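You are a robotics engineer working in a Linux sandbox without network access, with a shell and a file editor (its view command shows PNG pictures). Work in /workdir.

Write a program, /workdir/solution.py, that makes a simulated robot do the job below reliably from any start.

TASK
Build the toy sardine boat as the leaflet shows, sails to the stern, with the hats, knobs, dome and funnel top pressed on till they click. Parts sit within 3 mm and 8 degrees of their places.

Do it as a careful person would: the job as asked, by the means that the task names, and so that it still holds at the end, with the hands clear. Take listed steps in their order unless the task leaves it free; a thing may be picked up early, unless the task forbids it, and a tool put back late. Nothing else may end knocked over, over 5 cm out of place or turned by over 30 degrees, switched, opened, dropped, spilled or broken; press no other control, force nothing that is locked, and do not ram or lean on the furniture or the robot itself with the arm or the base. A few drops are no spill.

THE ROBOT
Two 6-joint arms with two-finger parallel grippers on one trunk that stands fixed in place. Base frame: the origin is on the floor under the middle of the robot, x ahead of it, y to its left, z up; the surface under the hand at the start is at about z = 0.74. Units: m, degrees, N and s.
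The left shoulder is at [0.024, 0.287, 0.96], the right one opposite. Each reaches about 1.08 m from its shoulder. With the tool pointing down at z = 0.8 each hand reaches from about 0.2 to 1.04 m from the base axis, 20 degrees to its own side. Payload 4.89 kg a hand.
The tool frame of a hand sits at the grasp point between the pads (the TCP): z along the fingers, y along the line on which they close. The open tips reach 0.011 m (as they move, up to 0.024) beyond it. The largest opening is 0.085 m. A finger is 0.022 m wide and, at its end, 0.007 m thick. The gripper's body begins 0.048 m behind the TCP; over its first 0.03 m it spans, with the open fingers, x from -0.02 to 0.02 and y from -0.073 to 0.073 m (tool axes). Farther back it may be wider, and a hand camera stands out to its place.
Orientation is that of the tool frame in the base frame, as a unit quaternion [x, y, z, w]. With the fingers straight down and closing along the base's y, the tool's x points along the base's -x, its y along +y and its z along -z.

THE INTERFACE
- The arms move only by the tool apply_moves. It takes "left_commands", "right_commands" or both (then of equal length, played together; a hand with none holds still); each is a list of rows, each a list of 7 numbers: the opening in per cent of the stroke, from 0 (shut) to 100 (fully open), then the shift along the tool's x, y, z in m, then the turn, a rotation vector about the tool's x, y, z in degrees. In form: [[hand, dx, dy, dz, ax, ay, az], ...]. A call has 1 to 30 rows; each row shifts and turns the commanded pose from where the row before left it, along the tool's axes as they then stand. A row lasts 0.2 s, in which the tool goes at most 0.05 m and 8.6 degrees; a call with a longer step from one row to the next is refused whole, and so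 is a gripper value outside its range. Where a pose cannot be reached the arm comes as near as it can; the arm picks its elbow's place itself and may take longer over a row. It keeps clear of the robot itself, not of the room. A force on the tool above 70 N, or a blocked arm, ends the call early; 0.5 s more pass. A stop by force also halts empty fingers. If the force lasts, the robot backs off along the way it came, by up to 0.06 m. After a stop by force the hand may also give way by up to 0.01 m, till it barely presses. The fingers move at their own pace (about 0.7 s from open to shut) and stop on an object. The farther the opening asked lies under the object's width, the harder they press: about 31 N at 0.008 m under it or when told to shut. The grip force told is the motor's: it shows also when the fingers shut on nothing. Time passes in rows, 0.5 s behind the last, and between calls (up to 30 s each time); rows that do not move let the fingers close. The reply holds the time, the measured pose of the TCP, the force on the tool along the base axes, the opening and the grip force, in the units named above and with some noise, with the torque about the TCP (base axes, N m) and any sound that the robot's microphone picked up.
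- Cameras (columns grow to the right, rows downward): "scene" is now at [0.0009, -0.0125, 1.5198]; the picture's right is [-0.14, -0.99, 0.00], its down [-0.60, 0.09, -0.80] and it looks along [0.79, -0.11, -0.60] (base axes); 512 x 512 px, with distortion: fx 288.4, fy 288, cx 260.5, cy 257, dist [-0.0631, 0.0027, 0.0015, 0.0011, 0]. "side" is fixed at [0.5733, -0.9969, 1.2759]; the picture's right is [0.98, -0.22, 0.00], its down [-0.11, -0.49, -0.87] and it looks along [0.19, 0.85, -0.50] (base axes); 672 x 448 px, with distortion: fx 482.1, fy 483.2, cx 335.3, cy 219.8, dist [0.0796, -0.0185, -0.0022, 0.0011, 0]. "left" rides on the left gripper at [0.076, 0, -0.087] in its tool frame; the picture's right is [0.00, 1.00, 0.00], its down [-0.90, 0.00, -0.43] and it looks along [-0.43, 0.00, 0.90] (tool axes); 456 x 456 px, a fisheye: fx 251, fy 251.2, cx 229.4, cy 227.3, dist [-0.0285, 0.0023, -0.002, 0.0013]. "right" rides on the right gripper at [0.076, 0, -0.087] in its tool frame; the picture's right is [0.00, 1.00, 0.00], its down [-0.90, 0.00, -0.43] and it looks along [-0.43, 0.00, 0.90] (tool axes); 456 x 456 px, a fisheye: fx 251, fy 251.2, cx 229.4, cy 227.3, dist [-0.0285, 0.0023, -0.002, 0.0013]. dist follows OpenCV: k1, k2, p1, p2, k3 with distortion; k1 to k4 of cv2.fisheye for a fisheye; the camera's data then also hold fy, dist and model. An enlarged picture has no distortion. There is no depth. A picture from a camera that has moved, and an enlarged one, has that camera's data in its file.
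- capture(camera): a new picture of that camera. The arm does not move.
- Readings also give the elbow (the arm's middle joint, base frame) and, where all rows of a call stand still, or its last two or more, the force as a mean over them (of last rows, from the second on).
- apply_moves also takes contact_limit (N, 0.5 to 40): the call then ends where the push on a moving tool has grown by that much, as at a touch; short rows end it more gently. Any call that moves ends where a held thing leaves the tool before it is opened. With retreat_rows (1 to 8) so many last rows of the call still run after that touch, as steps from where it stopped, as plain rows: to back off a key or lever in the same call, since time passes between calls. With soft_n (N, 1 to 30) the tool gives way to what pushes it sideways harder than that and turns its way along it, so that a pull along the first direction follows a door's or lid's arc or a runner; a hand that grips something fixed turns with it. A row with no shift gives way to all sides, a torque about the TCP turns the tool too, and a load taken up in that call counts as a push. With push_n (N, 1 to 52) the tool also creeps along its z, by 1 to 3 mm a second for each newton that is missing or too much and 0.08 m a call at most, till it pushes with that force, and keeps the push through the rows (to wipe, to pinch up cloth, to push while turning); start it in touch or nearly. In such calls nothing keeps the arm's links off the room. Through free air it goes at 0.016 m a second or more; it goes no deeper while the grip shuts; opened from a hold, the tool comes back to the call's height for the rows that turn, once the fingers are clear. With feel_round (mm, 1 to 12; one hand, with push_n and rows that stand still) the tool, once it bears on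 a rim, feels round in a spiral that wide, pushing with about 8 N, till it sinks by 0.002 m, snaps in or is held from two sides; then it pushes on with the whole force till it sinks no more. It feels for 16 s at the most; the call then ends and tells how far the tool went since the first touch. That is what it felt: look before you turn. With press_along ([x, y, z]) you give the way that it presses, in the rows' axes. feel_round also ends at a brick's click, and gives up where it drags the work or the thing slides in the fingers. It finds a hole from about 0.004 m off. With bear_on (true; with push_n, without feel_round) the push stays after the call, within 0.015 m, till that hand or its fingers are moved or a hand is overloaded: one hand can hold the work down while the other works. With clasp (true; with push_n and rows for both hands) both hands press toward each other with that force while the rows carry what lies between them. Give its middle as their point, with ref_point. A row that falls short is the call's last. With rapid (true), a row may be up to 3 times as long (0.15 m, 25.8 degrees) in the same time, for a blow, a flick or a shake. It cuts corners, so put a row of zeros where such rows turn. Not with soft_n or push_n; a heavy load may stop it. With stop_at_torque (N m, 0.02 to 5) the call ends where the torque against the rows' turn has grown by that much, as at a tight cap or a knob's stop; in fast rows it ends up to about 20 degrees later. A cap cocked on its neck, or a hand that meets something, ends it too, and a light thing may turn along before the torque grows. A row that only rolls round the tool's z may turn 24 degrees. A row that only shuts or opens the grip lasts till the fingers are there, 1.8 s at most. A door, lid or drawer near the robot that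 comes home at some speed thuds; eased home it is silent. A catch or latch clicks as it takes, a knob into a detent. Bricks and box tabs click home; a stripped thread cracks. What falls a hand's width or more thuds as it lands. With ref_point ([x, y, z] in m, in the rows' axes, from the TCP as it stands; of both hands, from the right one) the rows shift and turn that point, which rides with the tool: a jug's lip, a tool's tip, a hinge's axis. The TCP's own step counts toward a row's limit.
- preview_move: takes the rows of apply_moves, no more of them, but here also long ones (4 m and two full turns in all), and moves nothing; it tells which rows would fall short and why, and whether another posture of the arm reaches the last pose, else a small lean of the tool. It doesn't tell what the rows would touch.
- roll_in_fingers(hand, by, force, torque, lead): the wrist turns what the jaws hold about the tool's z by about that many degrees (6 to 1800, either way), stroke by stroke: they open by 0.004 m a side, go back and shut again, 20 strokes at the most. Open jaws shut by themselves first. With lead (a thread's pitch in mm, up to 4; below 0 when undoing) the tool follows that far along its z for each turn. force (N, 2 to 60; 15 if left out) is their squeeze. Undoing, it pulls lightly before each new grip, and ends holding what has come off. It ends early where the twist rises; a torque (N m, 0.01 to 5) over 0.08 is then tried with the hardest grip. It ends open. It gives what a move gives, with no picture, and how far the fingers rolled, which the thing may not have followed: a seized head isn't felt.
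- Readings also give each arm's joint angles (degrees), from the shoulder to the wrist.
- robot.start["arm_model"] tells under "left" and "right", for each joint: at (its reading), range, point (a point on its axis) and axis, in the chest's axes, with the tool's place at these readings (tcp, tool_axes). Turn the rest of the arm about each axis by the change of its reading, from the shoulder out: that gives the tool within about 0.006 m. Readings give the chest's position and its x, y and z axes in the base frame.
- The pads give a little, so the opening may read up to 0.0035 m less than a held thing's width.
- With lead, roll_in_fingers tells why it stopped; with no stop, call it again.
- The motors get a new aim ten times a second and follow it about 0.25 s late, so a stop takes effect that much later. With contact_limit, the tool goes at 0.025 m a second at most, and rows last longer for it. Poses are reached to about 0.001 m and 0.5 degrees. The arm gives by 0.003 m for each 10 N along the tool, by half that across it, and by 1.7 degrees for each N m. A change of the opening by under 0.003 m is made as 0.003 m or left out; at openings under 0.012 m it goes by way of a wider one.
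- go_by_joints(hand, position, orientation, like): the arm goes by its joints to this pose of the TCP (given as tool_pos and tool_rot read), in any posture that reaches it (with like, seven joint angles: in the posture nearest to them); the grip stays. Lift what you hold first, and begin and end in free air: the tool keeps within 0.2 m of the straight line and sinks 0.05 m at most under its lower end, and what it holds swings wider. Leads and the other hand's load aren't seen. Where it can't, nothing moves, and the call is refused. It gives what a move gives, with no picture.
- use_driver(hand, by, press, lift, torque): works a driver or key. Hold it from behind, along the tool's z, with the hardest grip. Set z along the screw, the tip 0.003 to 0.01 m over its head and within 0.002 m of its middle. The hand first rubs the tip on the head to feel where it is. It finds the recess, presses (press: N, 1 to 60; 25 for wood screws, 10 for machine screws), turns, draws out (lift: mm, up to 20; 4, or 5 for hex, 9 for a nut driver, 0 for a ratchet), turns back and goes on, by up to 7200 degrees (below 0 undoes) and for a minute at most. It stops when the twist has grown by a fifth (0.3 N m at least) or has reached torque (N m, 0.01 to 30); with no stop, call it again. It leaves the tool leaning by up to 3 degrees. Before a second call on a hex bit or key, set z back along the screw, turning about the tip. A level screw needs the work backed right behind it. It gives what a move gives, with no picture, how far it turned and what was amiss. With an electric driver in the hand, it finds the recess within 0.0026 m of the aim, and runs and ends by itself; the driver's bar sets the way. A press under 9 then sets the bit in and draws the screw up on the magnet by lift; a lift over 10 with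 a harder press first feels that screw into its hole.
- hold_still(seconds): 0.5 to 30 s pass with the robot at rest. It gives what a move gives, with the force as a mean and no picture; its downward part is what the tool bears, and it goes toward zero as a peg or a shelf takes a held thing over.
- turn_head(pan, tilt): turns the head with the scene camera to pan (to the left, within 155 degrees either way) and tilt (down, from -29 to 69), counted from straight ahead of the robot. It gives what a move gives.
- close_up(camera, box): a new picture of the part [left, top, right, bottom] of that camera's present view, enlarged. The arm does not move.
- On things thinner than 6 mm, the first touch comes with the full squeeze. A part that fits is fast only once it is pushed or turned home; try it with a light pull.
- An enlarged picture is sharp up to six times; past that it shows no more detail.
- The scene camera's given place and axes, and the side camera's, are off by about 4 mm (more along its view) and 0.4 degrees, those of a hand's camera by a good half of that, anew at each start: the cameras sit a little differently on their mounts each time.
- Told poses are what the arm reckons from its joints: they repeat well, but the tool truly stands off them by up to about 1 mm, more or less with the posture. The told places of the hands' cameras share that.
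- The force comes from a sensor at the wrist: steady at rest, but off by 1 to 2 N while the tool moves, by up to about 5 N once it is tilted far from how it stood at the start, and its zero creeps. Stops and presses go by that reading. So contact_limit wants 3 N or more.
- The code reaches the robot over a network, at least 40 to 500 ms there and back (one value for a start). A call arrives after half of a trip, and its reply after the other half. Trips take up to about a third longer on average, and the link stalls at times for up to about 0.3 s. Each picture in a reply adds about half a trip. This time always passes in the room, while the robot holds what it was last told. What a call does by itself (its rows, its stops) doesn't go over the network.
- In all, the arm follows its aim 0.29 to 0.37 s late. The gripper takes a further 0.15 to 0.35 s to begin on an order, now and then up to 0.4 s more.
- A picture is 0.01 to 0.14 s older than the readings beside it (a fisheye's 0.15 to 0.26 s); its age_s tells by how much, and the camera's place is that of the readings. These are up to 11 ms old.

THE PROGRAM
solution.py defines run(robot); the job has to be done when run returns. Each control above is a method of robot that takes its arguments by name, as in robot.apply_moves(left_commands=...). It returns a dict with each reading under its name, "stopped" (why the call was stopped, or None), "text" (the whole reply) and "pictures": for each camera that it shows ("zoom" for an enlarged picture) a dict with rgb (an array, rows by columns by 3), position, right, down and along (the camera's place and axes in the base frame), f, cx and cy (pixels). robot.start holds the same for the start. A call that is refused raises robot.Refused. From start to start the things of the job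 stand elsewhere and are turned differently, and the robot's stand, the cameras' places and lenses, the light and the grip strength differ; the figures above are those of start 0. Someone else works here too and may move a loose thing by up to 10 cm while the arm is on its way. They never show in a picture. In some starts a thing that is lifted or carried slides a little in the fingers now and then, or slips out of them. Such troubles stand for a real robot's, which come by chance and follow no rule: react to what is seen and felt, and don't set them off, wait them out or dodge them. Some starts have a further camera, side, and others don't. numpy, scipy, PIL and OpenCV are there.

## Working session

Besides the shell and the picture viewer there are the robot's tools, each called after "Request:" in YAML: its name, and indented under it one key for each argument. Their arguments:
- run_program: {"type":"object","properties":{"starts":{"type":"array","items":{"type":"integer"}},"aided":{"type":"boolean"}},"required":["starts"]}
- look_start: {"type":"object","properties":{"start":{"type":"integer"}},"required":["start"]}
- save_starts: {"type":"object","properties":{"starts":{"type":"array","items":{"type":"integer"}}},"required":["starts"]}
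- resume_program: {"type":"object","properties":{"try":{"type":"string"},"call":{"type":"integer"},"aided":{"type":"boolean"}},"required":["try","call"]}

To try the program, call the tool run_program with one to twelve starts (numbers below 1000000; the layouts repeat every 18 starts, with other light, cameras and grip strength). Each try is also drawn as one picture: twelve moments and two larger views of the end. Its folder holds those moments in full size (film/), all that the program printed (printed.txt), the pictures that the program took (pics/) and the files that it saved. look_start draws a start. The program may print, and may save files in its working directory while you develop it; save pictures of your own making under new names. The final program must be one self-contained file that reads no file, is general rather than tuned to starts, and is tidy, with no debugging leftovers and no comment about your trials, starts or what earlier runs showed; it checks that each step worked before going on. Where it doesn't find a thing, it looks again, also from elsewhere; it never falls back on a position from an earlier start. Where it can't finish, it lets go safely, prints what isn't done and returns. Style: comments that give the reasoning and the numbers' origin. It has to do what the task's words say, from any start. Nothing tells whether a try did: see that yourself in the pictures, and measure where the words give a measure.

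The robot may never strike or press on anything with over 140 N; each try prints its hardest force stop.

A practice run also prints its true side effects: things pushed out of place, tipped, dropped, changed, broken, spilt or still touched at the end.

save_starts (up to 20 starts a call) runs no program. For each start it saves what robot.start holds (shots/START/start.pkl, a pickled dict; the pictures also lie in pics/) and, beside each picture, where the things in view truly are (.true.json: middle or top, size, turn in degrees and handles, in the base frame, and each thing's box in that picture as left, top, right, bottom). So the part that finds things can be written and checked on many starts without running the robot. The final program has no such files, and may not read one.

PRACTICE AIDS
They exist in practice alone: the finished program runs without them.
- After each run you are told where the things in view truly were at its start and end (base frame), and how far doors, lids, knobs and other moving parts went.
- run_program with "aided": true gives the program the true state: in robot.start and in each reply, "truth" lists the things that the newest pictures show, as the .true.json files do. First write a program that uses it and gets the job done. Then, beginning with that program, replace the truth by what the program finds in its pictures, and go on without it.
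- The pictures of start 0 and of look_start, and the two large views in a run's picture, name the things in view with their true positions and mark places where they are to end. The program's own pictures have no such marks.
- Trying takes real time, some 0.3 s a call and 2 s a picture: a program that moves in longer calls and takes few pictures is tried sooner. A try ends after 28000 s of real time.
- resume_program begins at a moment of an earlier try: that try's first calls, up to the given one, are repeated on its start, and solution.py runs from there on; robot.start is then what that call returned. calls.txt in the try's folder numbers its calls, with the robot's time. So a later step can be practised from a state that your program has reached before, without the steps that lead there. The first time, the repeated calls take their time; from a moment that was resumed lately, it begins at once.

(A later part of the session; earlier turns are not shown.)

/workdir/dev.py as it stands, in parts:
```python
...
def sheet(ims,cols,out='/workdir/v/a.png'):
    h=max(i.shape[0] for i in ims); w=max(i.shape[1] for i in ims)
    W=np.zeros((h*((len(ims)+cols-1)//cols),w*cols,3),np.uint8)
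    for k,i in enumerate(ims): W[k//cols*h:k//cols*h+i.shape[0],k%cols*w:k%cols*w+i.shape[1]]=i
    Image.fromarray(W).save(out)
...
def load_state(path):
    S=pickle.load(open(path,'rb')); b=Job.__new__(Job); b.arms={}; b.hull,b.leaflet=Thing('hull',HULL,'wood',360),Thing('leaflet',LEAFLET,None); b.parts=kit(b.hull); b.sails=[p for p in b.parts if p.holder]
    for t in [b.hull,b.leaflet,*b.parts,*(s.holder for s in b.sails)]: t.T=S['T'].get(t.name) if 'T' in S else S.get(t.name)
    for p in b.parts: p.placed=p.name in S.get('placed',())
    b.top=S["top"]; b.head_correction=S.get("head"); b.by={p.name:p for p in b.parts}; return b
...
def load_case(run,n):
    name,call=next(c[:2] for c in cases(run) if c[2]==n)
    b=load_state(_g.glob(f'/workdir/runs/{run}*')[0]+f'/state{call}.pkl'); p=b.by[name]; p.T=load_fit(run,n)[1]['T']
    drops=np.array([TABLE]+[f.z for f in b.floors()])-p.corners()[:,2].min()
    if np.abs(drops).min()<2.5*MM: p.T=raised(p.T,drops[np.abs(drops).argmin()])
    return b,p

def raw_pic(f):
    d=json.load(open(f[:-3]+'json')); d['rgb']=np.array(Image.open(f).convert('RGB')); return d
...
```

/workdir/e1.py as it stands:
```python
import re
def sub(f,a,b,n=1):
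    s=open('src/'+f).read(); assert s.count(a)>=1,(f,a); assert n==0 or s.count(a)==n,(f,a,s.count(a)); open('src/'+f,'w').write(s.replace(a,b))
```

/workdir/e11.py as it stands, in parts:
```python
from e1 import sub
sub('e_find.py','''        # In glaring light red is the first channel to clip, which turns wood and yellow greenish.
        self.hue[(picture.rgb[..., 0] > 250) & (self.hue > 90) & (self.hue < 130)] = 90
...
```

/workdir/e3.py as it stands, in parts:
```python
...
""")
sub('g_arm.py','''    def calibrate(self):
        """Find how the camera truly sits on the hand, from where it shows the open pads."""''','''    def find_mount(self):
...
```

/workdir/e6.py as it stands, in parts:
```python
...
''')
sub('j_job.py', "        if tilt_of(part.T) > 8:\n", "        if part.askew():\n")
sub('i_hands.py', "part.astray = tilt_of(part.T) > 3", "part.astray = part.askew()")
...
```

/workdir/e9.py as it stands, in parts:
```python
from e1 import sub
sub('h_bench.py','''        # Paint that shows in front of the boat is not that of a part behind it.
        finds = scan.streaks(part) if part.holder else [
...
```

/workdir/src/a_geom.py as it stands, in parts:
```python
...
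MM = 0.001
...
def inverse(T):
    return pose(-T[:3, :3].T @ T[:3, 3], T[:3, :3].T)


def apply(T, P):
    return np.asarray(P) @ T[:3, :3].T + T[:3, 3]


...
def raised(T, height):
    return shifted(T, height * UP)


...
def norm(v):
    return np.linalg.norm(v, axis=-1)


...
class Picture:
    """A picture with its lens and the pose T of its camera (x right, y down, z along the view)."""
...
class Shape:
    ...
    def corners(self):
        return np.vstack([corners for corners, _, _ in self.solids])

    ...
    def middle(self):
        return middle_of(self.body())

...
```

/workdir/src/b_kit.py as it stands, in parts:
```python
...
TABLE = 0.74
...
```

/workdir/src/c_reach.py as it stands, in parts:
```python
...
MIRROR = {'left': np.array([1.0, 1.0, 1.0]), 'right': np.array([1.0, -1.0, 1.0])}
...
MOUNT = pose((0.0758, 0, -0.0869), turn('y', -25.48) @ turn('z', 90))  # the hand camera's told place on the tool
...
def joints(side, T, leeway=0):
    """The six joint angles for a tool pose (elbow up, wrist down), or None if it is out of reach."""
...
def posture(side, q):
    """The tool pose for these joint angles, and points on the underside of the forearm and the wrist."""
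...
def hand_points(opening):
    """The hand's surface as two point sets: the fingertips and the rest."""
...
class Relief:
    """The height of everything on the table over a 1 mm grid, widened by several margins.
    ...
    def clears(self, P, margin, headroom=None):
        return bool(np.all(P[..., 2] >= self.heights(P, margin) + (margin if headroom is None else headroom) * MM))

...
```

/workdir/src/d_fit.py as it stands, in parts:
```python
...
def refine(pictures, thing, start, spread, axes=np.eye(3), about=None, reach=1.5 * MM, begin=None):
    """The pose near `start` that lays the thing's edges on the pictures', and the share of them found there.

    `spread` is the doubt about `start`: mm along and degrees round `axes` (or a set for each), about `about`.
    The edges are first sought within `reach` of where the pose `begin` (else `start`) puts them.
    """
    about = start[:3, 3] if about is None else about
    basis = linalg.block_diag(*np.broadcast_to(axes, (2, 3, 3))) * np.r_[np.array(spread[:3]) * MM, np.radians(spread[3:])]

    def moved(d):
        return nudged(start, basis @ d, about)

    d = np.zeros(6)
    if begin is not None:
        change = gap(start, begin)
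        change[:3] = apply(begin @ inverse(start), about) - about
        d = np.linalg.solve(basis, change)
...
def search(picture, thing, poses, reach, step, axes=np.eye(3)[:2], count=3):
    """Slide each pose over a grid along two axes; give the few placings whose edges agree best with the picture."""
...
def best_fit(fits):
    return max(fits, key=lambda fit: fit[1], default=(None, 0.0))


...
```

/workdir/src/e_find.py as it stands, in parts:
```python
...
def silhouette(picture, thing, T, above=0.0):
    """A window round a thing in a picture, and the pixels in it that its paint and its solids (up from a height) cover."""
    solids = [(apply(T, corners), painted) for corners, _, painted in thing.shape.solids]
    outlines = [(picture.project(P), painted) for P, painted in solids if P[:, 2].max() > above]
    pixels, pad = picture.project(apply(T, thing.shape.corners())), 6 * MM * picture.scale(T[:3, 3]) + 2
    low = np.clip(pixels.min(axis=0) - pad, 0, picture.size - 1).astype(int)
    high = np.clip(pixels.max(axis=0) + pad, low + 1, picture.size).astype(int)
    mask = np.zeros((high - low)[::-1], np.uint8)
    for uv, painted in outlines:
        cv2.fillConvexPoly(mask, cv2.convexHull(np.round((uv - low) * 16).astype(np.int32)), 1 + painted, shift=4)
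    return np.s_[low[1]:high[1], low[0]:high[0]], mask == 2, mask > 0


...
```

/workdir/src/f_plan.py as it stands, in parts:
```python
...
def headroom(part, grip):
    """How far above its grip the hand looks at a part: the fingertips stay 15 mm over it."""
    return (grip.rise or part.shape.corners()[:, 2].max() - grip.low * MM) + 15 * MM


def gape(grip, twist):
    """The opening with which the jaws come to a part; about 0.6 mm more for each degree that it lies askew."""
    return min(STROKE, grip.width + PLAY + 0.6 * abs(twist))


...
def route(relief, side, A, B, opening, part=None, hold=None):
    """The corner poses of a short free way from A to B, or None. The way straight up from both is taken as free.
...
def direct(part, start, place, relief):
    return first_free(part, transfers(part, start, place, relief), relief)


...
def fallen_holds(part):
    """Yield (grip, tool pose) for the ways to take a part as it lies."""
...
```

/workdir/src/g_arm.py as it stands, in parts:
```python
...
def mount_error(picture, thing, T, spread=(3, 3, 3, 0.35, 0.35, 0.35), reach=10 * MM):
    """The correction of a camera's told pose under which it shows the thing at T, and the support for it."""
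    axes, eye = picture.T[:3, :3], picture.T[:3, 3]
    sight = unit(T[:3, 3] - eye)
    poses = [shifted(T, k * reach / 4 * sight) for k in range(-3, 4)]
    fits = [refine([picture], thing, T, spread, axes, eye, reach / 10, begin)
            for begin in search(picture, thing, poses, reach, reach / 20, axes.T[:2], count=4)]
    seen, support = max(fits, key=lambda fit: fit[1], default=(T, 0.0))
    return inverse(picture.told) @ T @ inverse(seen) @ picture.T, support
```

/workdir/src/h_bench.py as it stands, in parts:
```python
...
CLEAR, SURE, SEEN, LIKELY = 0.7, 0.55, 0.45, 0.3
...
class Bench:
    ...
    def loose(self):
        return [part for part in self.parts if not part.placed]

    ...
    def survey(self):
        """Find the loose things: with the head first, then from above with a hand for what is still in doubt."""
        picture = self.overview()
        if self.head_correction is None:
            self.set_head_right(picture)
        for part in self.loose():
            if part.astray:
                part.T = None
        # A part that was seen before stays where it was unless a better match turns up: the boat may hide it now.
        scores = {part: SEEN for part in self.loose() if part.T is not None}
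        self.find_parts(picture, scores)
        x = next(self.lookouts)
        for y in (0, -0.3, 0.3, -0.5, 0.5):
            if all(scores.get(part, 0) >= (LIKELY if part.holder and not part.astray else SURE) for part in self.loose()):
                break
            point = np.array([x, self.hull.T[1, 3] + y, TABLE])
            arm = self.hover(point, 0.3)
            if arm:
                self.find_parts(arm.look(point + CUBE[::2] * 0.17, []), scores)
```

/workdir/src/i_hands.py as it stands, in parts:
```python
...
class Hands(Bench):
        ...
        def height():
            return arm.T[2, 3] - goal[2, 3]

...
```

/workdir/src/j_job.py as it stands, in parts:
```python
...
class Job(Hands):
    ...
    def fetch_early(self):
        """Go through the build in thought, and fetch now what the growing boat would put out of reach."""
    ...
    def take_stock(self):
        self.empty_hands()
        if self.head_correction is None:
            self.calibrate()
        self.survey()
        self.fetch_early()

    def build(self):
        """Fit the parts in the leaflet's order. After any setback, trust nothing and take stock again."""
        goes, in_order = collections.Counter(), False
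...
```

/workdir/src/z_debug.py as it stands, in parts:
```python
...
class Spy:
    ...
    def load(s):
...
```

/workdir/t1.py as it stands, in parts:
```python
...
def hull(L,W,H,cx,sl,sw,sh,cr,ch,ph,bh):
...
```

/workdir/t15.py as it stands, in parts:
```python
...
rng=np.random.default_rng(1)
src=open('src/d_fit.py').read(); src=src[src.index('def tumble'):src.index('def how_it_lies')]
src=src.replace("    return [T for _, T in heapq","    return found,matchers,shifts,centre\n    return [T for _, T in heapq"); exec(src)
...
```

View /workdir/v/a.png

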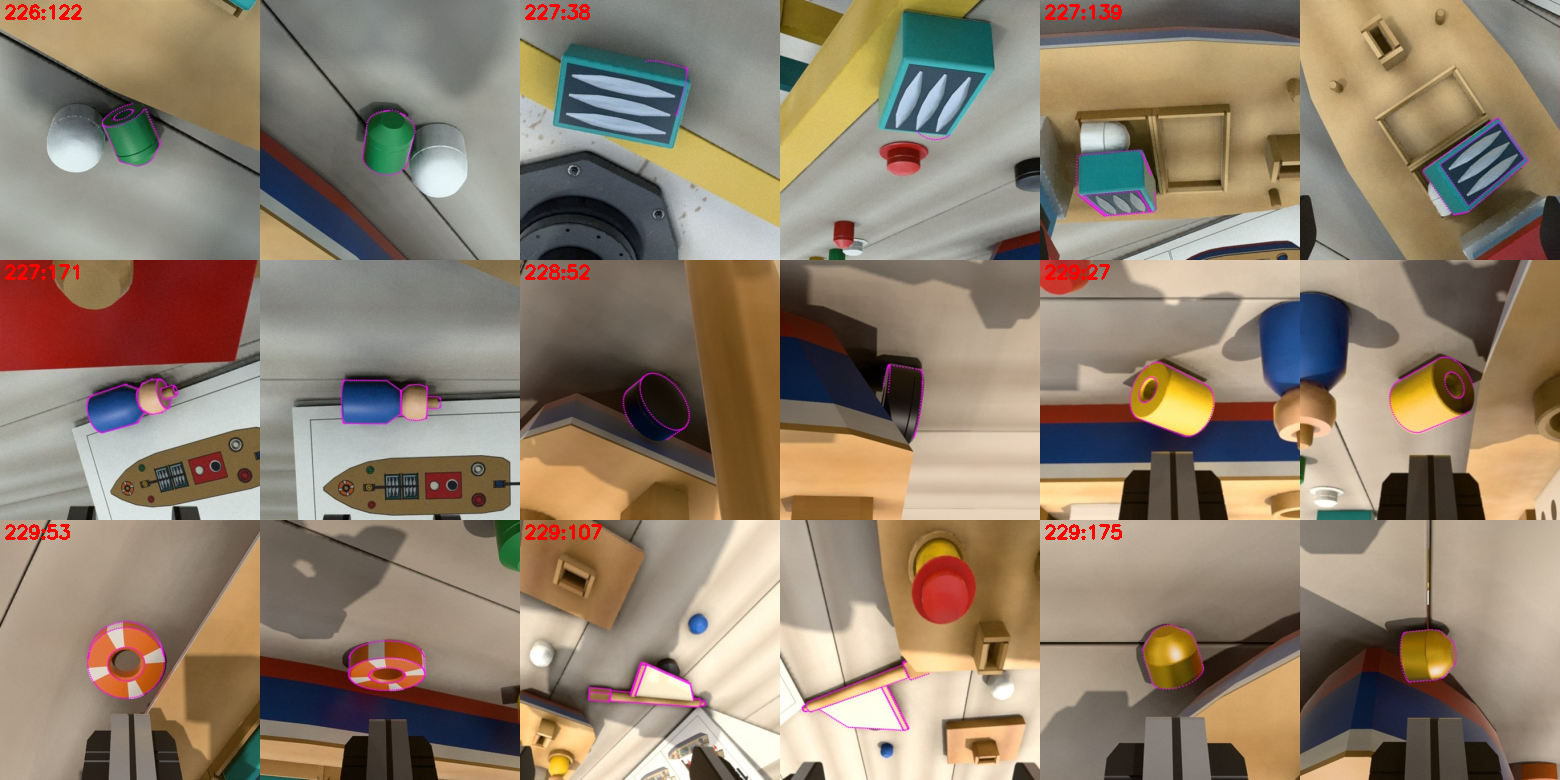

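```bash
cd /workdir && cat > t23.py <<'E'
from dev import *
import collections
for a in sys.argv[1:]:
    run,n=a.split(':'); b,p=load_case(run if '_' in run else '028_start'+run,int(n))
    things=b.things(p); near=[t for t in things if norm(t.corners()[:,:2]-apply(p.T,p.shape.middle())[:2]).min()<0.25 or t is b.hull]
    R={t.name:Relief([t]) for t in near}; C=collections.Counter(); n=0; relief=Relief(things)
    for (grip,tool),side in itertools.product(fallen_holds(p),MIRROR):
        if joints(side,raised(tool,headroom(p,grip))) is None or joints(side,tool) is None: continue
        n+=1; tips,rest=(apply(tool,P) for P in hand_points(round(gape(grip,0)))); arm=posture(side,joints(side,tool))[1]
        if tips[:,2].min()<TABLE+1*MM or rest[:,2].min()<TABLE+2*MM or arm[:,2].min()<TABLE+8*MM: continue
        C[tuple(f'{k}:{w}' for k,r in R.items() for w,ok in (('t',r.clears(tips,1,1)),('r',r.clears(rest,2)),('a',r.clears(arm,8))) if not ok)]+=1
    print('==',a,p.name,'in hull frame',apply(inverse(b.hull.T)@p.T,p.shape.middle())*1e3,n,sum(C.values()))
    for k,v in sorted(C.items(),key=lambda kv:(len(kv[0]),-kv[1]))[:5]: print('    ',k,v)
E
python3 t23.py 226:122 227:171 228:52 229:27 229:53 229:107 229:175
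```

```text
== 226:122 green lamp in hull frame [ 71.44 -84.81 -33.86] 521 404
     ('radar dome:t',) 56
     ('hull:t',) 20
     ('hull:t', 'radar dome:t') 120
     ('hull:r', 'radar dome:t') 64
     ('hull:t', 'hull:r') 22
== 227:171 skipper in hull frame [ -57.7  -179.73  -30.89] 0 0
== 228:52 funnel top in hull frame [-196.81  -12.05  -29.16] 335 292
     ('hull:t', 'hull:r') 140
     ('hull:t', 'mizzen sail:r') 36
     ('hull:t', 'hull:r', 'mizzen sail:r') 96
     ('hull:t', 'hull:r', 'roof:r') 12
     ('hull:t', 'hull:r', 'cabin:r', 'roof:r') 8
== 229:27 funnel in hull frame [-75.4  -74.18 -29.91] 2164 2106
     ('hull:t',) 248
     ('hull:t', 'hull:r') 536
     ('hull:t', 'skipper:r') 248
     ('hull:t', 'roof:r') 36
     ('hull:t', 'green lamp:r') 4
== 229:53 lifebuoy in hull frame [ 17.32 -71.58 -38.  ] 3395 2582
     ('hull:t',) 136
     ('hull:r',) 38
     ('hull:t', 'hull:r') 716
     ('hull:t', 'hull:r', 'fore sardine block:r') 295
     ('hull:t', 'hull:r', 'aft sardine block:r') 208
== 229:107 mizzen sail in hull frame [-242.62  104.73  -36.3 ] 16 12
     ('leaflet:t',) 4
     ('leaflet:t', 'leaflet:r') 6
     ('hull:r', 'leaflet:t') 2
== 229:175 gold knob in hull frame [184.94 -18.33 -34.33] 341 295
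     ('hull:t',) 40
     ('hull:t', 'hull:r') 199
     ('hull:t', 'hull:r', 'main sail:r', 'main sail:a') 40
     ('hull:t', 'hull:r', 'green lamp:r', 'main sail:r', 'main sail:a') 8
     ('hull:t', 'hull:r', 'green lamp:r', 'red lamp:r', 'main sail:r') 4
```

```bash
cd /workdir && for f in runs/0*/log.txt; do grep -H -B3 "has slipped" $f | grep -E "STOP|slipped" | cut -c6-230 | sed 's/log.txt//' ; done | head -60; grep -l "" runs/0*/log.txt | wc -l
```

```text
019_start205/-     STOP stopped in row 5 (left hand): the held thing left the tool; the commanded pose is now the measured one call 24 open 0.0 0.0853 [0.7509, 0.5314, 0.9171] [0.4201, -0.5998, 0.9998]
019_start205/:SETBACK the cabin has slipped call 24
019_start205/-     STOP stopped in row 9 (left hand): the held thing left the tool; the commanded pose is now the measured one call 433 open 0.0 0.0149 [0.9395, 0.3809, 1.0275] [0.4206, -0.6005, 0.9999]
019_start205/:SETBACK the blue knob has slipped call 433
020_start205/-     STOP stopped in row 28 (left hand): the held thing left the tool; the commanded pose is now the measured one call 29 open 0.0 0.0149 [0.6683, 0.1254, 0.7846] [0.4203, -0.6006, 1.0002]
020_start205/:SETBACK the blue knob has slipped call 29
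023_start205/-     STOP stopped in row 5 (left hand): the held thing left the tool; the commanded pose is now the measured one call 25 open 0.0403 0.0853 [0.7519, 0.5315, 0.9081] [0.4202, -0.5995, 1.0]
023_start205/:SETBACK the cabin has slipped call 25
023_start207/-     STOP stopped in row 11 (left hand): the held thing left the tool; the commanded pose is now the measured one call 62 open 0.0 0.0853 [0.8975, 0.174, 0.9136] [0.4204, -0.5998, 0.9998]
023_start207/:SETBACK the roof has slipped call 62
023_start209/-     STOP stopped in row 8 (left hand): the held thing left the tool; the commanded pose is now the measured one call 56 open 0.0259 0.0851 [0.7517, 0.4936, 0.9283] [0.4203, -0.5998, 0.9996]
023_start209/:SETBACK the roof has slipped call 56
023_start209/-     STOP stopped in row 6 (left hand): the held thing left the tool; the commanded pose is now the measured one call 324 open 0.0 0.0273 [0.8686, 0.3503, 0.9588] [0.4192, -0.6009, 0.9992]
023_start209/:SETBACK the mizzen sail has slipped call 324
028_start224/-     STOP stopped in row 9 (right hand): the held thing left the tool; the commanded pose is now the measured one call 323 open 0.056 0.0 [0.4209, 0.6001, 1.002] [0.7689, 0.0169, 0.8315]
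028_start224/:SETBACK the lifebuoy has slipped call 323
028_start224/-     STOP stopped in row 6 (right hand): the held thing left the tool; the commanded pose is now the measured one call 543 open 0.0275 0.0 [0.4187, 0.598, 1.0006] [0.6619, 0.0609, 0.7914]
028_start224/:SETBACK the white hat has slipped call 543
028_start226/-     STOP stopped in row 8 (left hand): the held thing left the tool; the commanded pose is now the measured one call 79 open 0.002 0.0851 [0.9491, 0.2354, 0.8656] [0.4203, -0.6005, 0.9994]
028_start226/:SETBACK the cabin has slipped call 79
45
```

```bash
cd /workdir && cat > e12.py <<'E'
from e1 import sub
sub('j_job.py','''        self.survey()
        self.fetch_early()
''','''        self.survey()
        if any(part.T is None for part in self.loose()):  # what is not known cannot be kept clear of
            self.survey()
        self.fetch_early()
''')
sub('h_bench.py','''            if all(scores.get(part, 0) >= (LIKELY if part.holder and not part.astray else SURE) for part in self.loose()):
''','''            if all(scores.get(p, 0) >= (LIKELY if p.holder and not p.astray else SURE) for p in self.loose()):
''')
sub('e_find.py','''    """A window round a thing in a picture, and the pixels in it that its paint and its solids (up from a height) cover."""
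''','''    """A window round a thing in a picture; the pixels in it that its paint covers, and its solids above a height."""
''')
sub('d_fit.py','''    basis = linalg.block_diag(*np.broadcast_to(axes, (2, 3, 3))) * np.r_[np.array(spread[:3]) * MM, np.radians(spread[3:])]
''','''    doubt = np.r_[np.array(spread[:3]) * MM, np.radians(spread[3:])]
    basis = linalg.block_diag(*np.broadcast_to(axes, (2, 3, 3))) * doubt
''')
sub('g_arm.py','''    fits = [refine([picture], thing, T, spread, axes, eye, reach / 10, begin)
            for begin in search(picture, thing, poses, reach, reach / 20, axes.T[:2], count=4)]
    seen, support = max(fits, key=lambda fit: fit[1], default=(T, 0.0))
''','''    begins = search(picture, thing, poses, reach, reach / 20, axes.T[:2], count=4)
    seen, support = best_fit([(T, 0.0)] + [refine([picture], thing, T, spread, axes, eye, reach / 10, begin)
                                           for begin in begins])
''')
E
python3 e12.py && ./mk.sh final && awk 'length>120{print FILENAME": "FNR}' src/[a-y]_*.py; python3 -c "import solution"
```

```text
2202 solution.py
```

Request:
run_program:
  starts: [230,231,232]

```text
start 230: the program ran to its end; ended at 831 s after 385 calls; force stops 0; side effects: none; picture: runs/029_start230/film.png
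truly, at the start (base frame, m): boat hull middle [0.875, -0.05, 0.805], turned -84.0 degrees; boat cabin middle [0.689, 0.397, 0.752], turned -1.0 degrees; boat wheelhouse middle [0.733, 0.274, 0.751], turned -91.0 degrees; wheelhouse roof middle [0.784, 0.419, 0.744], turned -78.0 degrees; boat funnel middle [0.964, 0.435, 0.753], turned 70.0 degrees; red boat lamp middle [0.811, 0.25, 0.749], turned -135.0 degrees; green boat lamp middle [0.938, -0.302, 0.749], turned -136.0 degrees; boat lifebuoy middle [0.729, 0.081, 0.744], turned -136.0 degrees; sardine block middle [0.737, -0.274, 0.749], turned 1.0 degrees; sardine block middle [0.706, -0.469, 0.749], turned 130.0 degrees; toy skipper middle [0.726, -0.357, 0.764], turned -73.0 degrees; toy deckhand middle [0.779, -0.485, 0.764], turned 40.0 degrees; main sail middle [0.864, -0.355, 0.844], turned -168.0 degrees; mizzen sail middle [0.909, 0.252, 0.82], turned -146.0 degrees; funnel top middle [0.908, 0.348, 0.746], turned 37.0 degrees; radar dome middle [0.765, 0.013, 0.751], turned -157.0 degrees
truly, at the end (base frame, m): boat hull middle [0.875, -0.049, 0.805], turned -85.0 degrees; boat cabin middle [0.87, 0.01, 0.794], turned 95.0 degrees; boat wheelhouse middle [0.869, 0.011, 0.817], turned -84.0 degrees; wheelhouse roof middle [0.869, 0.011, 0.832], turned -84.0 degrees; boat funnel middle [0.868, 0.029, 0.849], turned 5.0 degrees; red boat lamp middle [0.922, -0.142, 0.791], turned -173.0 degrees; green boat lamp middle [0.846, -0.149, 0.791], turned 128.0 degrees; boat lifebuoy middle [0.889, -0.198, 0.786], turned 153.0 degrees; sardine block middle [0.88, -0.098, 0.791], turned 96.0 degrees; sardine block middle [0.877, -0.061, 0.791], turned -85.0 degrees; toy skipper middle [0.829, 0.081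, 0.806], turned -83.0 degrees; toy deckhand middle [0.895, 0.088, 0.806], turned 27.0 degrees; main sail middle [0.88, -0.098, 0.874], turned -85.0 degrees; mizzen sail middle [0.856, 0.153, 0.85], turned -85.0 degrees; funnel top middle [0.868, 0.029, 0.868], turned 54.0 degrees; radar dome middle [0.872, -0.009, 0.847], turned 166.0 degrees
Setback: the right arm did not get through (None).
The boat is built.

start 231: the program ran to its end; ended at 1037 s after 398 calls; force stops 0; side effects: none; picture: runs/029_start231/film.png
truly, at the start (base frame, m): boat hull middle [0.896, 0.026, 0.805], turned -81.0 degrees; boat cabin middle [0.736, 0.486, 0.752], turned -5.0 degrees; boat wheelhouse middle [0.97, 0.563, 0.751], turned 51.0 degrees; wheelhouse roof middle [0.939, 0.42, 0.744], turned 73.0 degrees; boat funnel middle [0.821, 0.266, 0.753], turned -168.0 degrees; red boat lamp middle [0.686, 0.303, 0.749], turned 55.0 degrees; green boat lamp middle [0.639, -0.052, 0.749], turned -13.0 degrees; boat lifebuoy middle [0.76, -0.075, 0.744], turned 49.0 degrees; sardine block middle [0.696, 0.07, 0.749], turned -174.0 degrees; sardine block middle [0.731, 0.209, 0.749], turned -144.0 degrees; toy skipper middle [0.676, -0.085, 0.764], turned 7.0 degrees; toy deckhand middle [0.752, -0.328, 0.764], turned 93.0 degrees; main sail middle [0.9, -0.241, 0.844], turned 178.0 degrees; mizzen sail middle [0.819, 0.366, 0.82], turned 164.0 degrees; funnel top middle [0.88, 0.587, 0.746], turned 50.0 degrees; radar dome middle [0.766, 0.014, 0.751], turned -24.0 degrees
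truly, at the end (base frame, m): boat hull middle [0.896, 0.027, 0.805], turned -81.0 degrees; boat cabin middle [0.886, 0.086, 0.794], turned -81.0 degrees; boat wheelhouse middle [0.887, 0.087, 0.817], turned -81.0 degrees; wheelhouse roof middle [0.887, 0.087, 0.832], turned -81.0 degrees; boat funnel middle [0.884, 0.105, 0.849], turned 83.0 degrees; red boat lamp middle [0.948, -0.062, 0.791], turned 26.0 degrees; green boat lamp middle [0.873, -0.074, 0.791], turned 28.0 degrees; boat lifebuoy middle [0.919, -0.121, 0.786], turned 115.0 degrees; sardine block middle [0.898, 0.017, 0.791], turned -81.0 degrees; sardine block middle [0.904, -0.02, 0.791], turned -81.0 degrees; toy skipper middle [0.843, 0.154, 0.806], turned -28.0 degrees; toy deckhand middle [0.908, 0.165, 0.806], turned 58.0 degrees; main sail middle [0.904, -0.022, 0.874], turned -81.0 degrees; mizzen sail middle [0.864, 0.228, 0.85], turned -81.0 degrees; funnel top middle [0.883, 0.105, 0.868], turned 18.0 degrees; radar dome middle [0.889, 0.067, 0.847], turned -67.0 degrees
Setback: the gold knob is not where it was seen.
The boat is built.

start 232: the program ran to its end; ended at 772 s after 374 calls; force stops 0; side effects: none; picture: runs/029_start232/film.png
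truly, at the start (base frame, m): boat hull middle [0.883, 0.048, 0.805], turned -91.0 degrees; boat cabin middle [0.88, 0.579, 0.752], turned 164.0 degrees; boat wheelhouse middle [0.676, 0.228, 0.751], turned -120.0 degrees; wheelhouse roof middle [0.782, 0.462, 0.744], turned 12.0 degrees; boat funnel middle [0.891, 0.283, 0.753], turned -84.0 degrees; red boat lamp middle [0.684, 0.11, 0.749], turned 109.0 degrees; green boat lamp middle [0.719, -0.113, 0.749], turned 18.0 degrees; boat lifebuoy middle [0.768, -0.298, 0.744], turned -3.0 degrees; sardine block middle [0.757, 0.013, 0.749], turned 122.0 degrees; sardine block middle [0.716, -0.187, 0.749], turned 31.0 degrees; toy skipper middle [0.663, -0.298, 0.764], turned -133.0 degrees; toy deckhand middle [0.757, -0.362, 0.764], turned -109.0 degrees; main sail middle [0.927, -0.323, 0.844], turned 179.0 degrees; mizzen sail middle [0.937, 0.381, 0.82], turned -145.0 degrees; funnel top middle [0.704, 0.508, 0.746], turned 179.0 degrees; radar dome middle [0.742, 0.083, 0.751], turned -63.0 degrees
truly, at the end (base frame, m): boat hull middle [0.884, 0.048, 0.805], turned -91.0 degrees; boat cabin middle [0.885, 0.108, 0.794], turned 89.0 degrees; boat wheelhouse middle [0.885, 0.108, 0.817], turned 89.0 degrees; wheelhouse roof middle [0.885, 0.108, 0.832], turned -91.0 degrees; boat funnel middle [0.885, 0.127, 0.849], turned -12.0 degrees; red boat lamp middle [0.92, -0.048, 0.791], turned 84.0 degrees; green boat lamp middle [0.844, -0.048, 0.791], turned 15.0 degrees; boat lifebuoy middle [0.881, -0.103, 0.786], turned 12.0 degrees; sardine block middle [0.883, -0.001, 0.791], turned -91.0 degrees; sardine block middle [0.883, 0.037, 0.791], turned 89.0 degrees; toy skipper middle [0.853, 0.183, 0.806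], turned -137.0 degrees; toy deckhand middle [0.919, 0.182, 0.806], turned -142.0 degrees; main sail middle [0.884, -0.001, 0.874], turned -91.0 degrees; mizzen sail middle [0.886, 0.251, 0.85], turned -90.0 degrees; funnel top middle [0.885, 0.127, 0.868], turned 177.0 degrees; radar dome middle [0.884, 0.089, 0.847], turned -90.0 degrees
The boat is built.
```

```bash
cd /workdir && cp solution.py final_029.py && ls runs/029_start230 runs/029_start230/film; python3 -c "
from PIL import Image
print(Image.open('runs/029_start230/film.png').size)"
```

```text
runs/029_start230:
calls.txt
film
film.png
pics
printed.txt
solution.py

runs/029_start230/film:
00_0s.png
01_23s.png
02_78s.png
03_120s.png
04_153s.png
05_193s.png
06_241s.png
07_317s.png
08_392s.png
09_553s.png
10_687s.png
11_831s.png
(1280, 1000)
```

View /workdir/runs/029_start231/film.png

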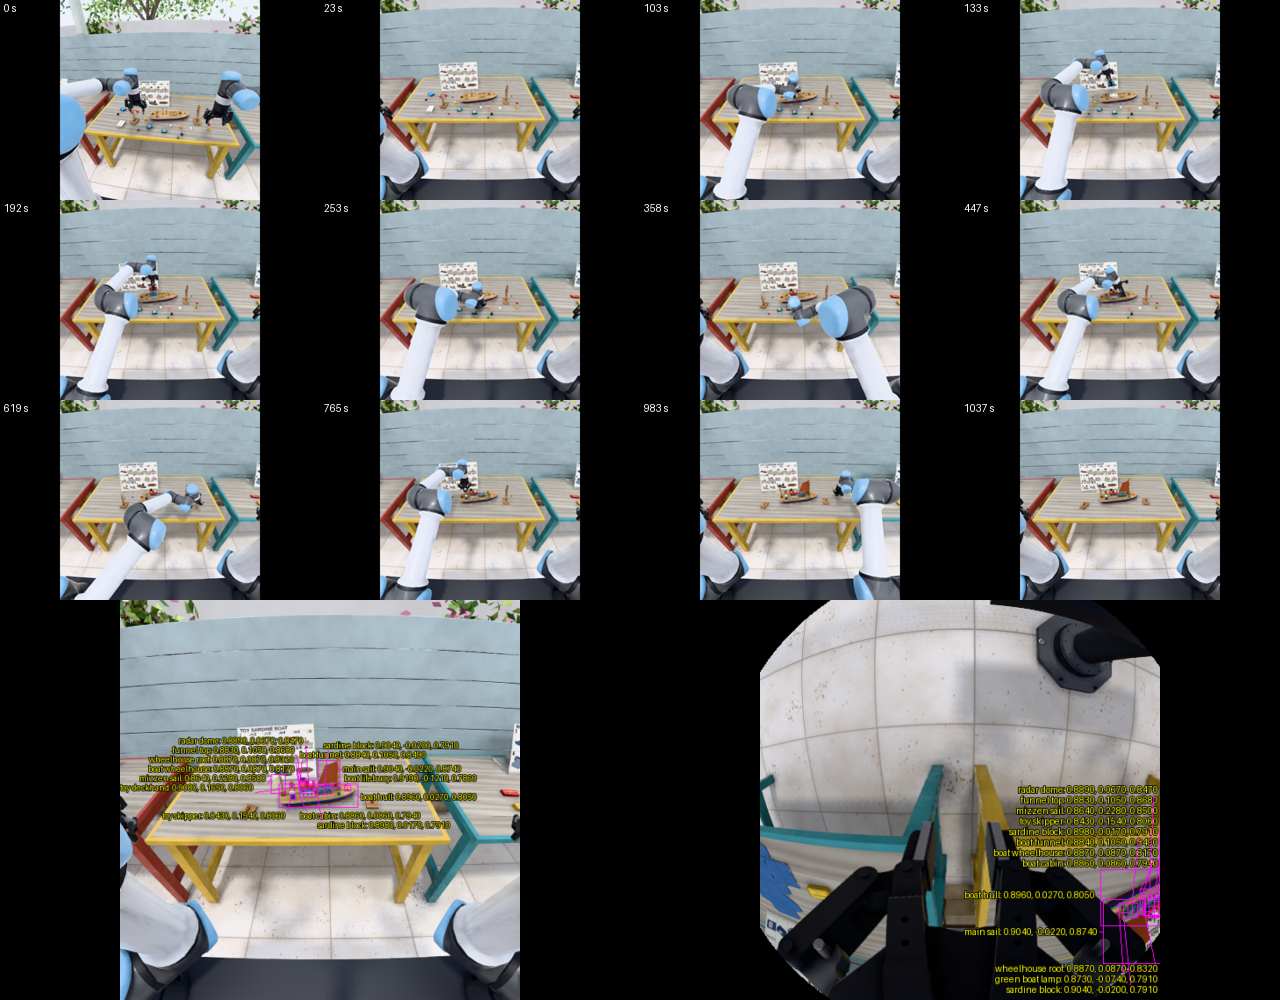

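```bash
cd /workdir && head -3 runs/029_start230/calls.txt | cut -c1-300; grep -n -B6 "hold_still" runs/029_start230/calls.txt | cut -c1-200 | sed -n 8,24p;  grep -n "hold_still" runs/029_start231/calls.txt | cut -c1-100; grep -h -B12 "did not get through" runs/02[0-8]*/log.txt | grep -E "STOP|get through| pick| put" | cut -c1-200 | tail -30
```

```text
1 0.1 s capture
2 0.2 s capture
3 1.8 s hold_still
178-178 379.3 s apply_moves
179-179 381.6 s apply_moves
180-180 383.3 s apply_moves
181:181 384.9 s hold_still
--
378-378 816.1 s apply_moves
379-379 817.4 s apply_moves
380-380 818.7 s apply_moves
381-381 820.2 s apply_moves
382-382 821.6 s apply_moves
383-383 823.3 s apply_moves
384:384 825.0 s hold_still
3:3 3.3 s hold_still
355:355 925.3 s hold_still
397:397 1030.3 s hold_still
SETBACK the right arm did not get through (None) call 6
    raise Setback(f'the {self.side} arm did not get through ({stopped})')
<run_path>.Setback: the right arm did not get through (None)
 put on hull call 109
 pick radar dome right [ 0. 20.  7.  0.  0.] tw 0 pitch -58 at [657.5 -13.  750.1] call 127
SETBACK the right arm did not get through (None) call 130
 pick cabin left [ 0. 54. 20.  0.  0.] tw 0 pitch -7 at [893.9 134.4 782. ] call 25
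 put on table call 31
SETBACK the left arm did not get through (None) call 32
 put on table call 33
     STOP stopped in row 4 (left hand): the force on the tool passed its limit at 84 N (the readings are from after the stop); the commanded pose is now the measured one call 34 open 0.0557 0.0851 [0.
SETBACK the left arm did not get through (stopped in row 4 (left hand): the force on the tool passed its limit at 84 N (the readings are from after the stop); the commanded pose is now the measured on
 pick aft sardine block left [  0.  50.  10.   0. -11.] tw 0 pitch 0 at [679.5 220.2 740. ] call 442
 put on hull call 448
SETBACK the left arm did not get through (None) call 449
 put on table call 450
SETBACK the left arm did not get through (None) call 451
 pick aft sardine block left [  0.  50.  10.   0. -11.] tw 0 pitch 0 at [678.3 220.  740. ] call 482
 put on hull call 488
SETBACK the left arm did not get through (None) call 489
 put on table call 490
SETBACK the left arm did not get through (None) call 491
 pick aft sardine block left [  0.  50.  10.   0. -11.] tw 0 pitch 0 at [677.  220.7 740. ] call 522
 put on hull call 528
SETBACK the left arm did not get through (None) call 529
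 put on table call 530
SETBACK the left arm did not get through (None) call 531
```

```bash
cd /workdir && grep -A16 "pick aft sardine block left.*call 442" runs/028_start227/log.txt | cut -c1-260; ls runs/029_start230/pics | grep png | awk -F_ '$1>165 && $1<200' | tr '\n' ' '; sed -n 168,186p runs/029_start230/calls.txt | tr '\n' ';'; grep -A5 "pick radar dome right.*call 127" runs/02[0-8]*/log.txt | cut -c1-220
```

```text
 pick aft sardine block left [  0.  50.  10.   0. -11.] tw 0 pitch 0 at [679.5 220.2 740. ] call 442
   locate aft sardine block s=1.00 d= [ 0.4  0.3 -0.1  0.  -0.  -0. ] f106
     l n=6 [4]  z=771.3 short [-0.2 -0.3  0.3] F [1.8 0.1 0.8] open 60.9
     l n=2   z=771.4 short [-0.3 -0.3  0.4] F [1.7 0.2 1.2] open 50.0
   load 1.10
 put on hull call 448
SETBACK the left arm did not get through (None) call 449
 put on table call 450
SETBACK the left arm did not get through (None) call 451
     l n=3 [4] stop z=768.6 short [0.  0.  6.9] F [ 1.4 -0.3  0.4] open 50.4
   locate boat s=0.80 d= [ 0.1 -0.  -0.  -0.   0.  -0. ] f107
found f108 fore sardine block:0.00 mizzen sail:0.45 main sail:0.45
found f109 fore sardine block:0.00 mizzen sail:0.45 main sail:0.45
found f110 fore sardine block:0.00 mizzen sail:0.45 main sail:0.45
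found f111 fore sardine block:0.00 mizzen sail:0.45 main sail:0.45
found f112 fore sardine block:0.00 mizzen sail:0.45 main sail:0.45
found f113 fore sardine block:0.00 mizzen sail:0.45 main sail:0.45
169_zoom.png 172_zoom.png 178_zoom.png 179_zoom.png 187_zoom.png 189_zoom.png 196_zoom.png 197_zoom.png 168 362.7 s apply_moves;169 364.0 s apply_moves;170 366.9 s apply_moves;171 368.4 s apply_moves;172 369.9 s apply_moves;173 369.9 s close_up;174 374.2 s apply_moves;175 374.3 s close_up;176 375.7 s apply_moves;177 377.8 s apply_moves;178 379.3 s apply_moves;179 381.6 s apply_moves;180 383.3 s apply_moves;181 384.9 s hold_still;182 391.2 s apply_moves;183 392.3 s turn_head;184 392.4 s capture;185 392.5 s close_up;186 392.6 s close_up;runs/024_start219/log.txt: pick radar dome right [ 0. 20.  7.  0.  0.] tw 0 pitch -58 at [657.5 -13.  750.1] call 127
runs/024_start219/log.txt-SETBACK the right arm did not get through (None) call 130
runs/024_start219/log.txt-   locate boat s=0.84 d= [-0.  0. -0. -0.  0. -0.] f027
runs/024_start219/log.txt-found f028 mizzen sail:0.45 main sail:0.45
runs/024_start219/log.txt-survey hull=889,25,-89 leaflet=1086,17,-10 cabin=888,85,-89 wheelhouse=888,85,-89 roof=888,85,-89 funnel=887,104,-89 radar dome=658,-13,-145 funnel top=911,287,2 aft sardine block=687,-311,100 f
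runs/024_start219/log.txt-   truth [0.649, -0.006, 0.75] yaw 50.0 tilt 90
```

```bash
cd /workdir && cat > t24.py <<'E'
from dev import *
b=load_state('runs/028_start227/state442.pkl'); p=b.by['aft sardine block']
relief=Relief(b.things(p)); cost,t=direct(p,p.T,p.place,relief); print(cost,t.side,t.grip)
A=raised(t.pick,0.011); B=raised(t.put,0.017)
print('A',A[:3,3],joints(t.side,A)); way=route(relief,t.side,A,B,50,p,t.hold)
for T in way: print(T[:3,3],joints(t.side,T,10))
E
python3 t24.py; sed -n 445,453p runs/028_start227/calls.txt | tr '\n' ';'; python3 - <<'E'
import json,numpy as np,glob
for f in ['178','179']:
    d=json.load(open(f'/workdir/runs/029_start230/pics/{f}_zoom.json')); print(d['position'],d['along'])
import pickle
S=pickle.load(open('/workdir/shots/0/start.pkl','rb')); print([j['range'] for j in S['arm_model']['left']['joints']] if 'joints' in S['arm_model']['left'] else S['arm_model']['left'])
E
```

```text
445 1450.5 s apply_moves;446 1452.3 s apply_moves;447 1454.4 s apply_moves;448 1456.0 s apply_moves;449 1461.0 s apply_moves;450 1462.6 s hold_still;451 1468.0 s apply_moves;452 1469.0 s apply_moves;453 1470.2 s apply_moves;[0.8883, -0.1726, 0.9169] [-0.0446, 0.4292, -0.9021]
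[0.8883, -0.1726, 0.9169] [-0.0447, 0.4292, -0.9021]
{'at': [15.11, 11.67, 0.0, 88.5, 100.18, 89.98, 15.09], 'range': [[-170.0, 170.0], [-95.0, 112.0], [0.0, 0.0], [2.0, 164.0], [-66.0, 273.0], [-170.0, 170.0], [-175.0, 175.0]], 'point': [[0.06, 0.42, 0.0], [0.024, 0.2868, 0.0], [0.024, 0.2868, 0.0], [0.1412, 0.3908, 0.4162], [0.5137, 0.2902, 0.347], [0.4806, 0.1676, 0.347], [0.5771, 0.1415, 0.247]], 'axis': [[0.0, 0.0, -1.0], [0.2608, 0.9654, 0.0], [0.0, 0.0, 0.0], [0.2608, 0.9654, 0.0], [-0.2608, -0.9654, 0.0], [0.9654, -0.2608, 0.0003], [-0.0002, 0.0004, 1.0]], 'slides': [False, False, False, False, False, False, False], 'tcp': [0.5771, 0.1414, 0.105], 'tool_axes': [[-1.0, 0.0004, -0.0002], [0.0004, 1.0, -0.0004], [0.0002, -0.0004, -1.0]]}Traceback (most recent call last):
  File "/workdir/t24.py", line 2, in <module>
    b=load_state('runs/028_start227/state442.pkl'); p=b.by['aft sardine block']
  File "/workdir/dev.py", line 33, in load_state
    S=pickle.load(open(path,'rb')); b=Job.__new__(Job); b.arms={}; b.hull,b.leaflet=Thing('hull',HULL,'wood',360),Thing('leaflet',LEAFLET,None); b.parts=kit(b.hull); b.sails=[p for p in b.parts if p.holder]
                  ~~~~^^^^^^^^^^^
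FileNotFoundError: [Errno 2] No such file or directory: 'runs/028_start227/state442.pkl'
```

```bash
cd /workdir && grep -B8 "pick aft sardine block left.*call 442" runs/028_start227/log.txt | cut -c1-200; ls runs/028_start227/state4*; cat > t24.py <<'E'
from dev import *
b,p=load_case('028_start227',105)
relief=Relief(b.things(p)); cost,t=direct(p,p.T,p.place,relief); print(cost,t.side,t.grip)
A=raised(t.pick,0.011); B=raised(t.put,0.017)
print('A',A[:3,3],joints(t.side,A)); way=route(relief,t.side,A,B,50,p,t.hold)
for T in way: print(T[:3,3],joints(t.side,T,10))
E
python3 t24.py
```

```text
found f101 fore sardine block:0.00 mizzen sail:0.45 main sail:0.45
found f102 fore sardine block:0.00 mizzen sail:0.45 main sail:0.45
found f103 fore sardine block:0.00 mizzen sail:0.45 main sail:0.45
found f104 fore sardine block:0.00 mizzen sail:0.45 main sail:0.45
survey hull=964,129,64 leaflet=1111,168,4 cabin=938,76,64 wheelhouse=938,76,64 roof=938,76,64 funnel=930,58,64 radar dome=884,67,4 funnel top=930,58,64 aft sardine block=679,220,-0 lifebuoy=646,347,1 
   truth [0.679, 0.22, 0.749] yaw 180.0 tilt 0
== aft sardine block call 435 t=2002
   examine aft sardine block guess [679.8 220.3 749.6] is [679.5 220.2 749.8] axis [ -0.   0. 100.] tilt 0 s= [ 93.  82. 100.] f105
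 pick aft sardine block left [  0.  50.  10.   0. -11.] tw 0 pitch 0 at [679.5 220.2 740. ] call 442
runs/028_start227/state435.pkl
runs/028_start227/state44.pkl
runs/028_start227/state475.pkl
4.486188572529229 left Grip(cost=3.6666666666666665, heading=0, width=50, low=10, offset=0, tilt=-11, rise=0)
A [0.68 0.22 0.78] [  5.99  37.2   97.22 134.42  90.     6.01]
[0.68 0.22 0.84] [  5.99  31.89  95.27 127.15  90.     6.01]
[0.68 0.22 0.84] [  5.99  31.89  95.27 127.15  90.     6.01]
[0.96 0.14 0.89] [ 8.05 70.25 18.28 99.   86.62 72.31]
[0.96 0.14 0.89] [ 8.05 70.25 18.28 99.   86.62 72.31]
[0.96 0.14 0.83] [  8.05  71.18  25.18 106.83  86.62  72.31]
```

```bash
cd /workdir && ls runs/029_start230/pics | grep png | sort -n | awk -F_ '$1>185 && $1<262' | tr '\n' ' '; awk '$1>160 && $1<215 {printf "%s:%s:%s ", $1,$2,substr($4,1,5)}' runs/029_start230/calls.txt
```

```text
187_zoom.png 189_zoom.png 196_zoom.png 197_zoom.png 204_zoom.png 207_zoom.png 216_scene.png 217_zoom.png 218_zoom.png 219_zoom.png 220_zoom.png 224_zoom.png 226_zoom.png 228_zoom.png 231_zoom.png 237_zoom.png 244_zoom.png 250_zoom.png 251_zoom.png 256_zoom.png 259_zoom.png 161:349.8:apply 162:351.3:apply 163:353.0:apply 164:357.9:apply 165:357.9:close 166:358.0:close 167:361.4:apply 168:362.7:apply 169:364.0:apply 170:366.9:apply 171:368.4:apply 172:369.9:apply 173:369.9:close 174:374.2:apply 175:374.3:close 176:375.7:apply 177:377.8:apply 178:379.3:apply 179:381.6:apply 180:383.3:apply 181:384.9:hold_ 182:391.2:apply 183:392.3:turn_ 184:392.4:captu 185:392.5:close 186:392.6:close 187:392.7:close 188:392.8:close 189:413.2:apply 190:414.1:apply 191:414.1:close 192:418.3:apply 193:418.4:close 194:424.9:apply 195:425.0:close 196:440.5:apply 197:440.6:close 198:442.0:apply 199:444.1:apply 200:445.6:apply 201:447.3:apply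 202:453.4:apply 203:453.4:close 204:454.8:apply 205:457.6:apply 206:459.1:apply 207:460.8:apply 208:464.2:apply 209:464.3:close 210:465.8:apply 211:468.0:apply 212:469.4:apply 213:471.1:apply 214:474.9:apply 
```

```bash
cd /workdir && python3 - <<'E'
from dev import *
R='runs/029_start230/pics/'
ims=[]
for f in ['204','207','231','237']:
    d=raw_pic(R+f+'_zoom.png'); T=Picture(d).told@inverse(MOUNT); print(f,T[:3,3],T[:3,2],joints('right',T,20),joints('left',T,20)); ims.append(cv2.resize(d['rgb'],(330,330)))
sheet(ims,4)
E
```

```text
204 [ 0.89 -0.2   0.82] [ 0.  0. -1.] [  5.96  60.74  44.43 105.27  89.91  44.89] [29.24 83.52  0.   83.55 90.13 -9.69]
207 [ 0.94 -0.3   0.8 ] [ 0.13 -0.22 -0.97] [  2.72  63.79  44.98 116.11 103.07  59.86] [ 31.1   86.98   0.   100.32  83.18 -26.08]
231 [ 0.94 -0.3   0.8 ] [ 0.07 -0.12 -0.99] [   0.96   66.18   38.6   108.61   96.69 -103.55] [ 31.68  86.2    0.    93.03  86.42 136.18]
237 [ 0.68 -0.08  0.78] [-0.12 -0.03 -0.99] [ 17.72  46.12  78.6  117.76  89.54   2.83] [ 27.51  55.99  59.6  110.36  85.39  42.16]
```

View /workdir/v/a.png

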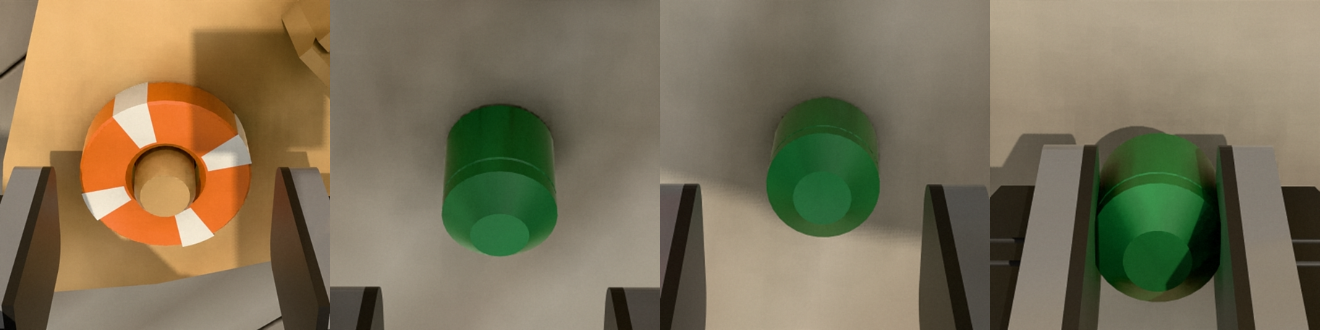

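```bash
cd /workdir && cat > solution.py <<'E'
def run(robot):
    print(robot.start.get('stopped')); print(robot.start['text'])
    print(robot.hold_still(seconds=1)['text'])
E
```

```text
(no output)
```

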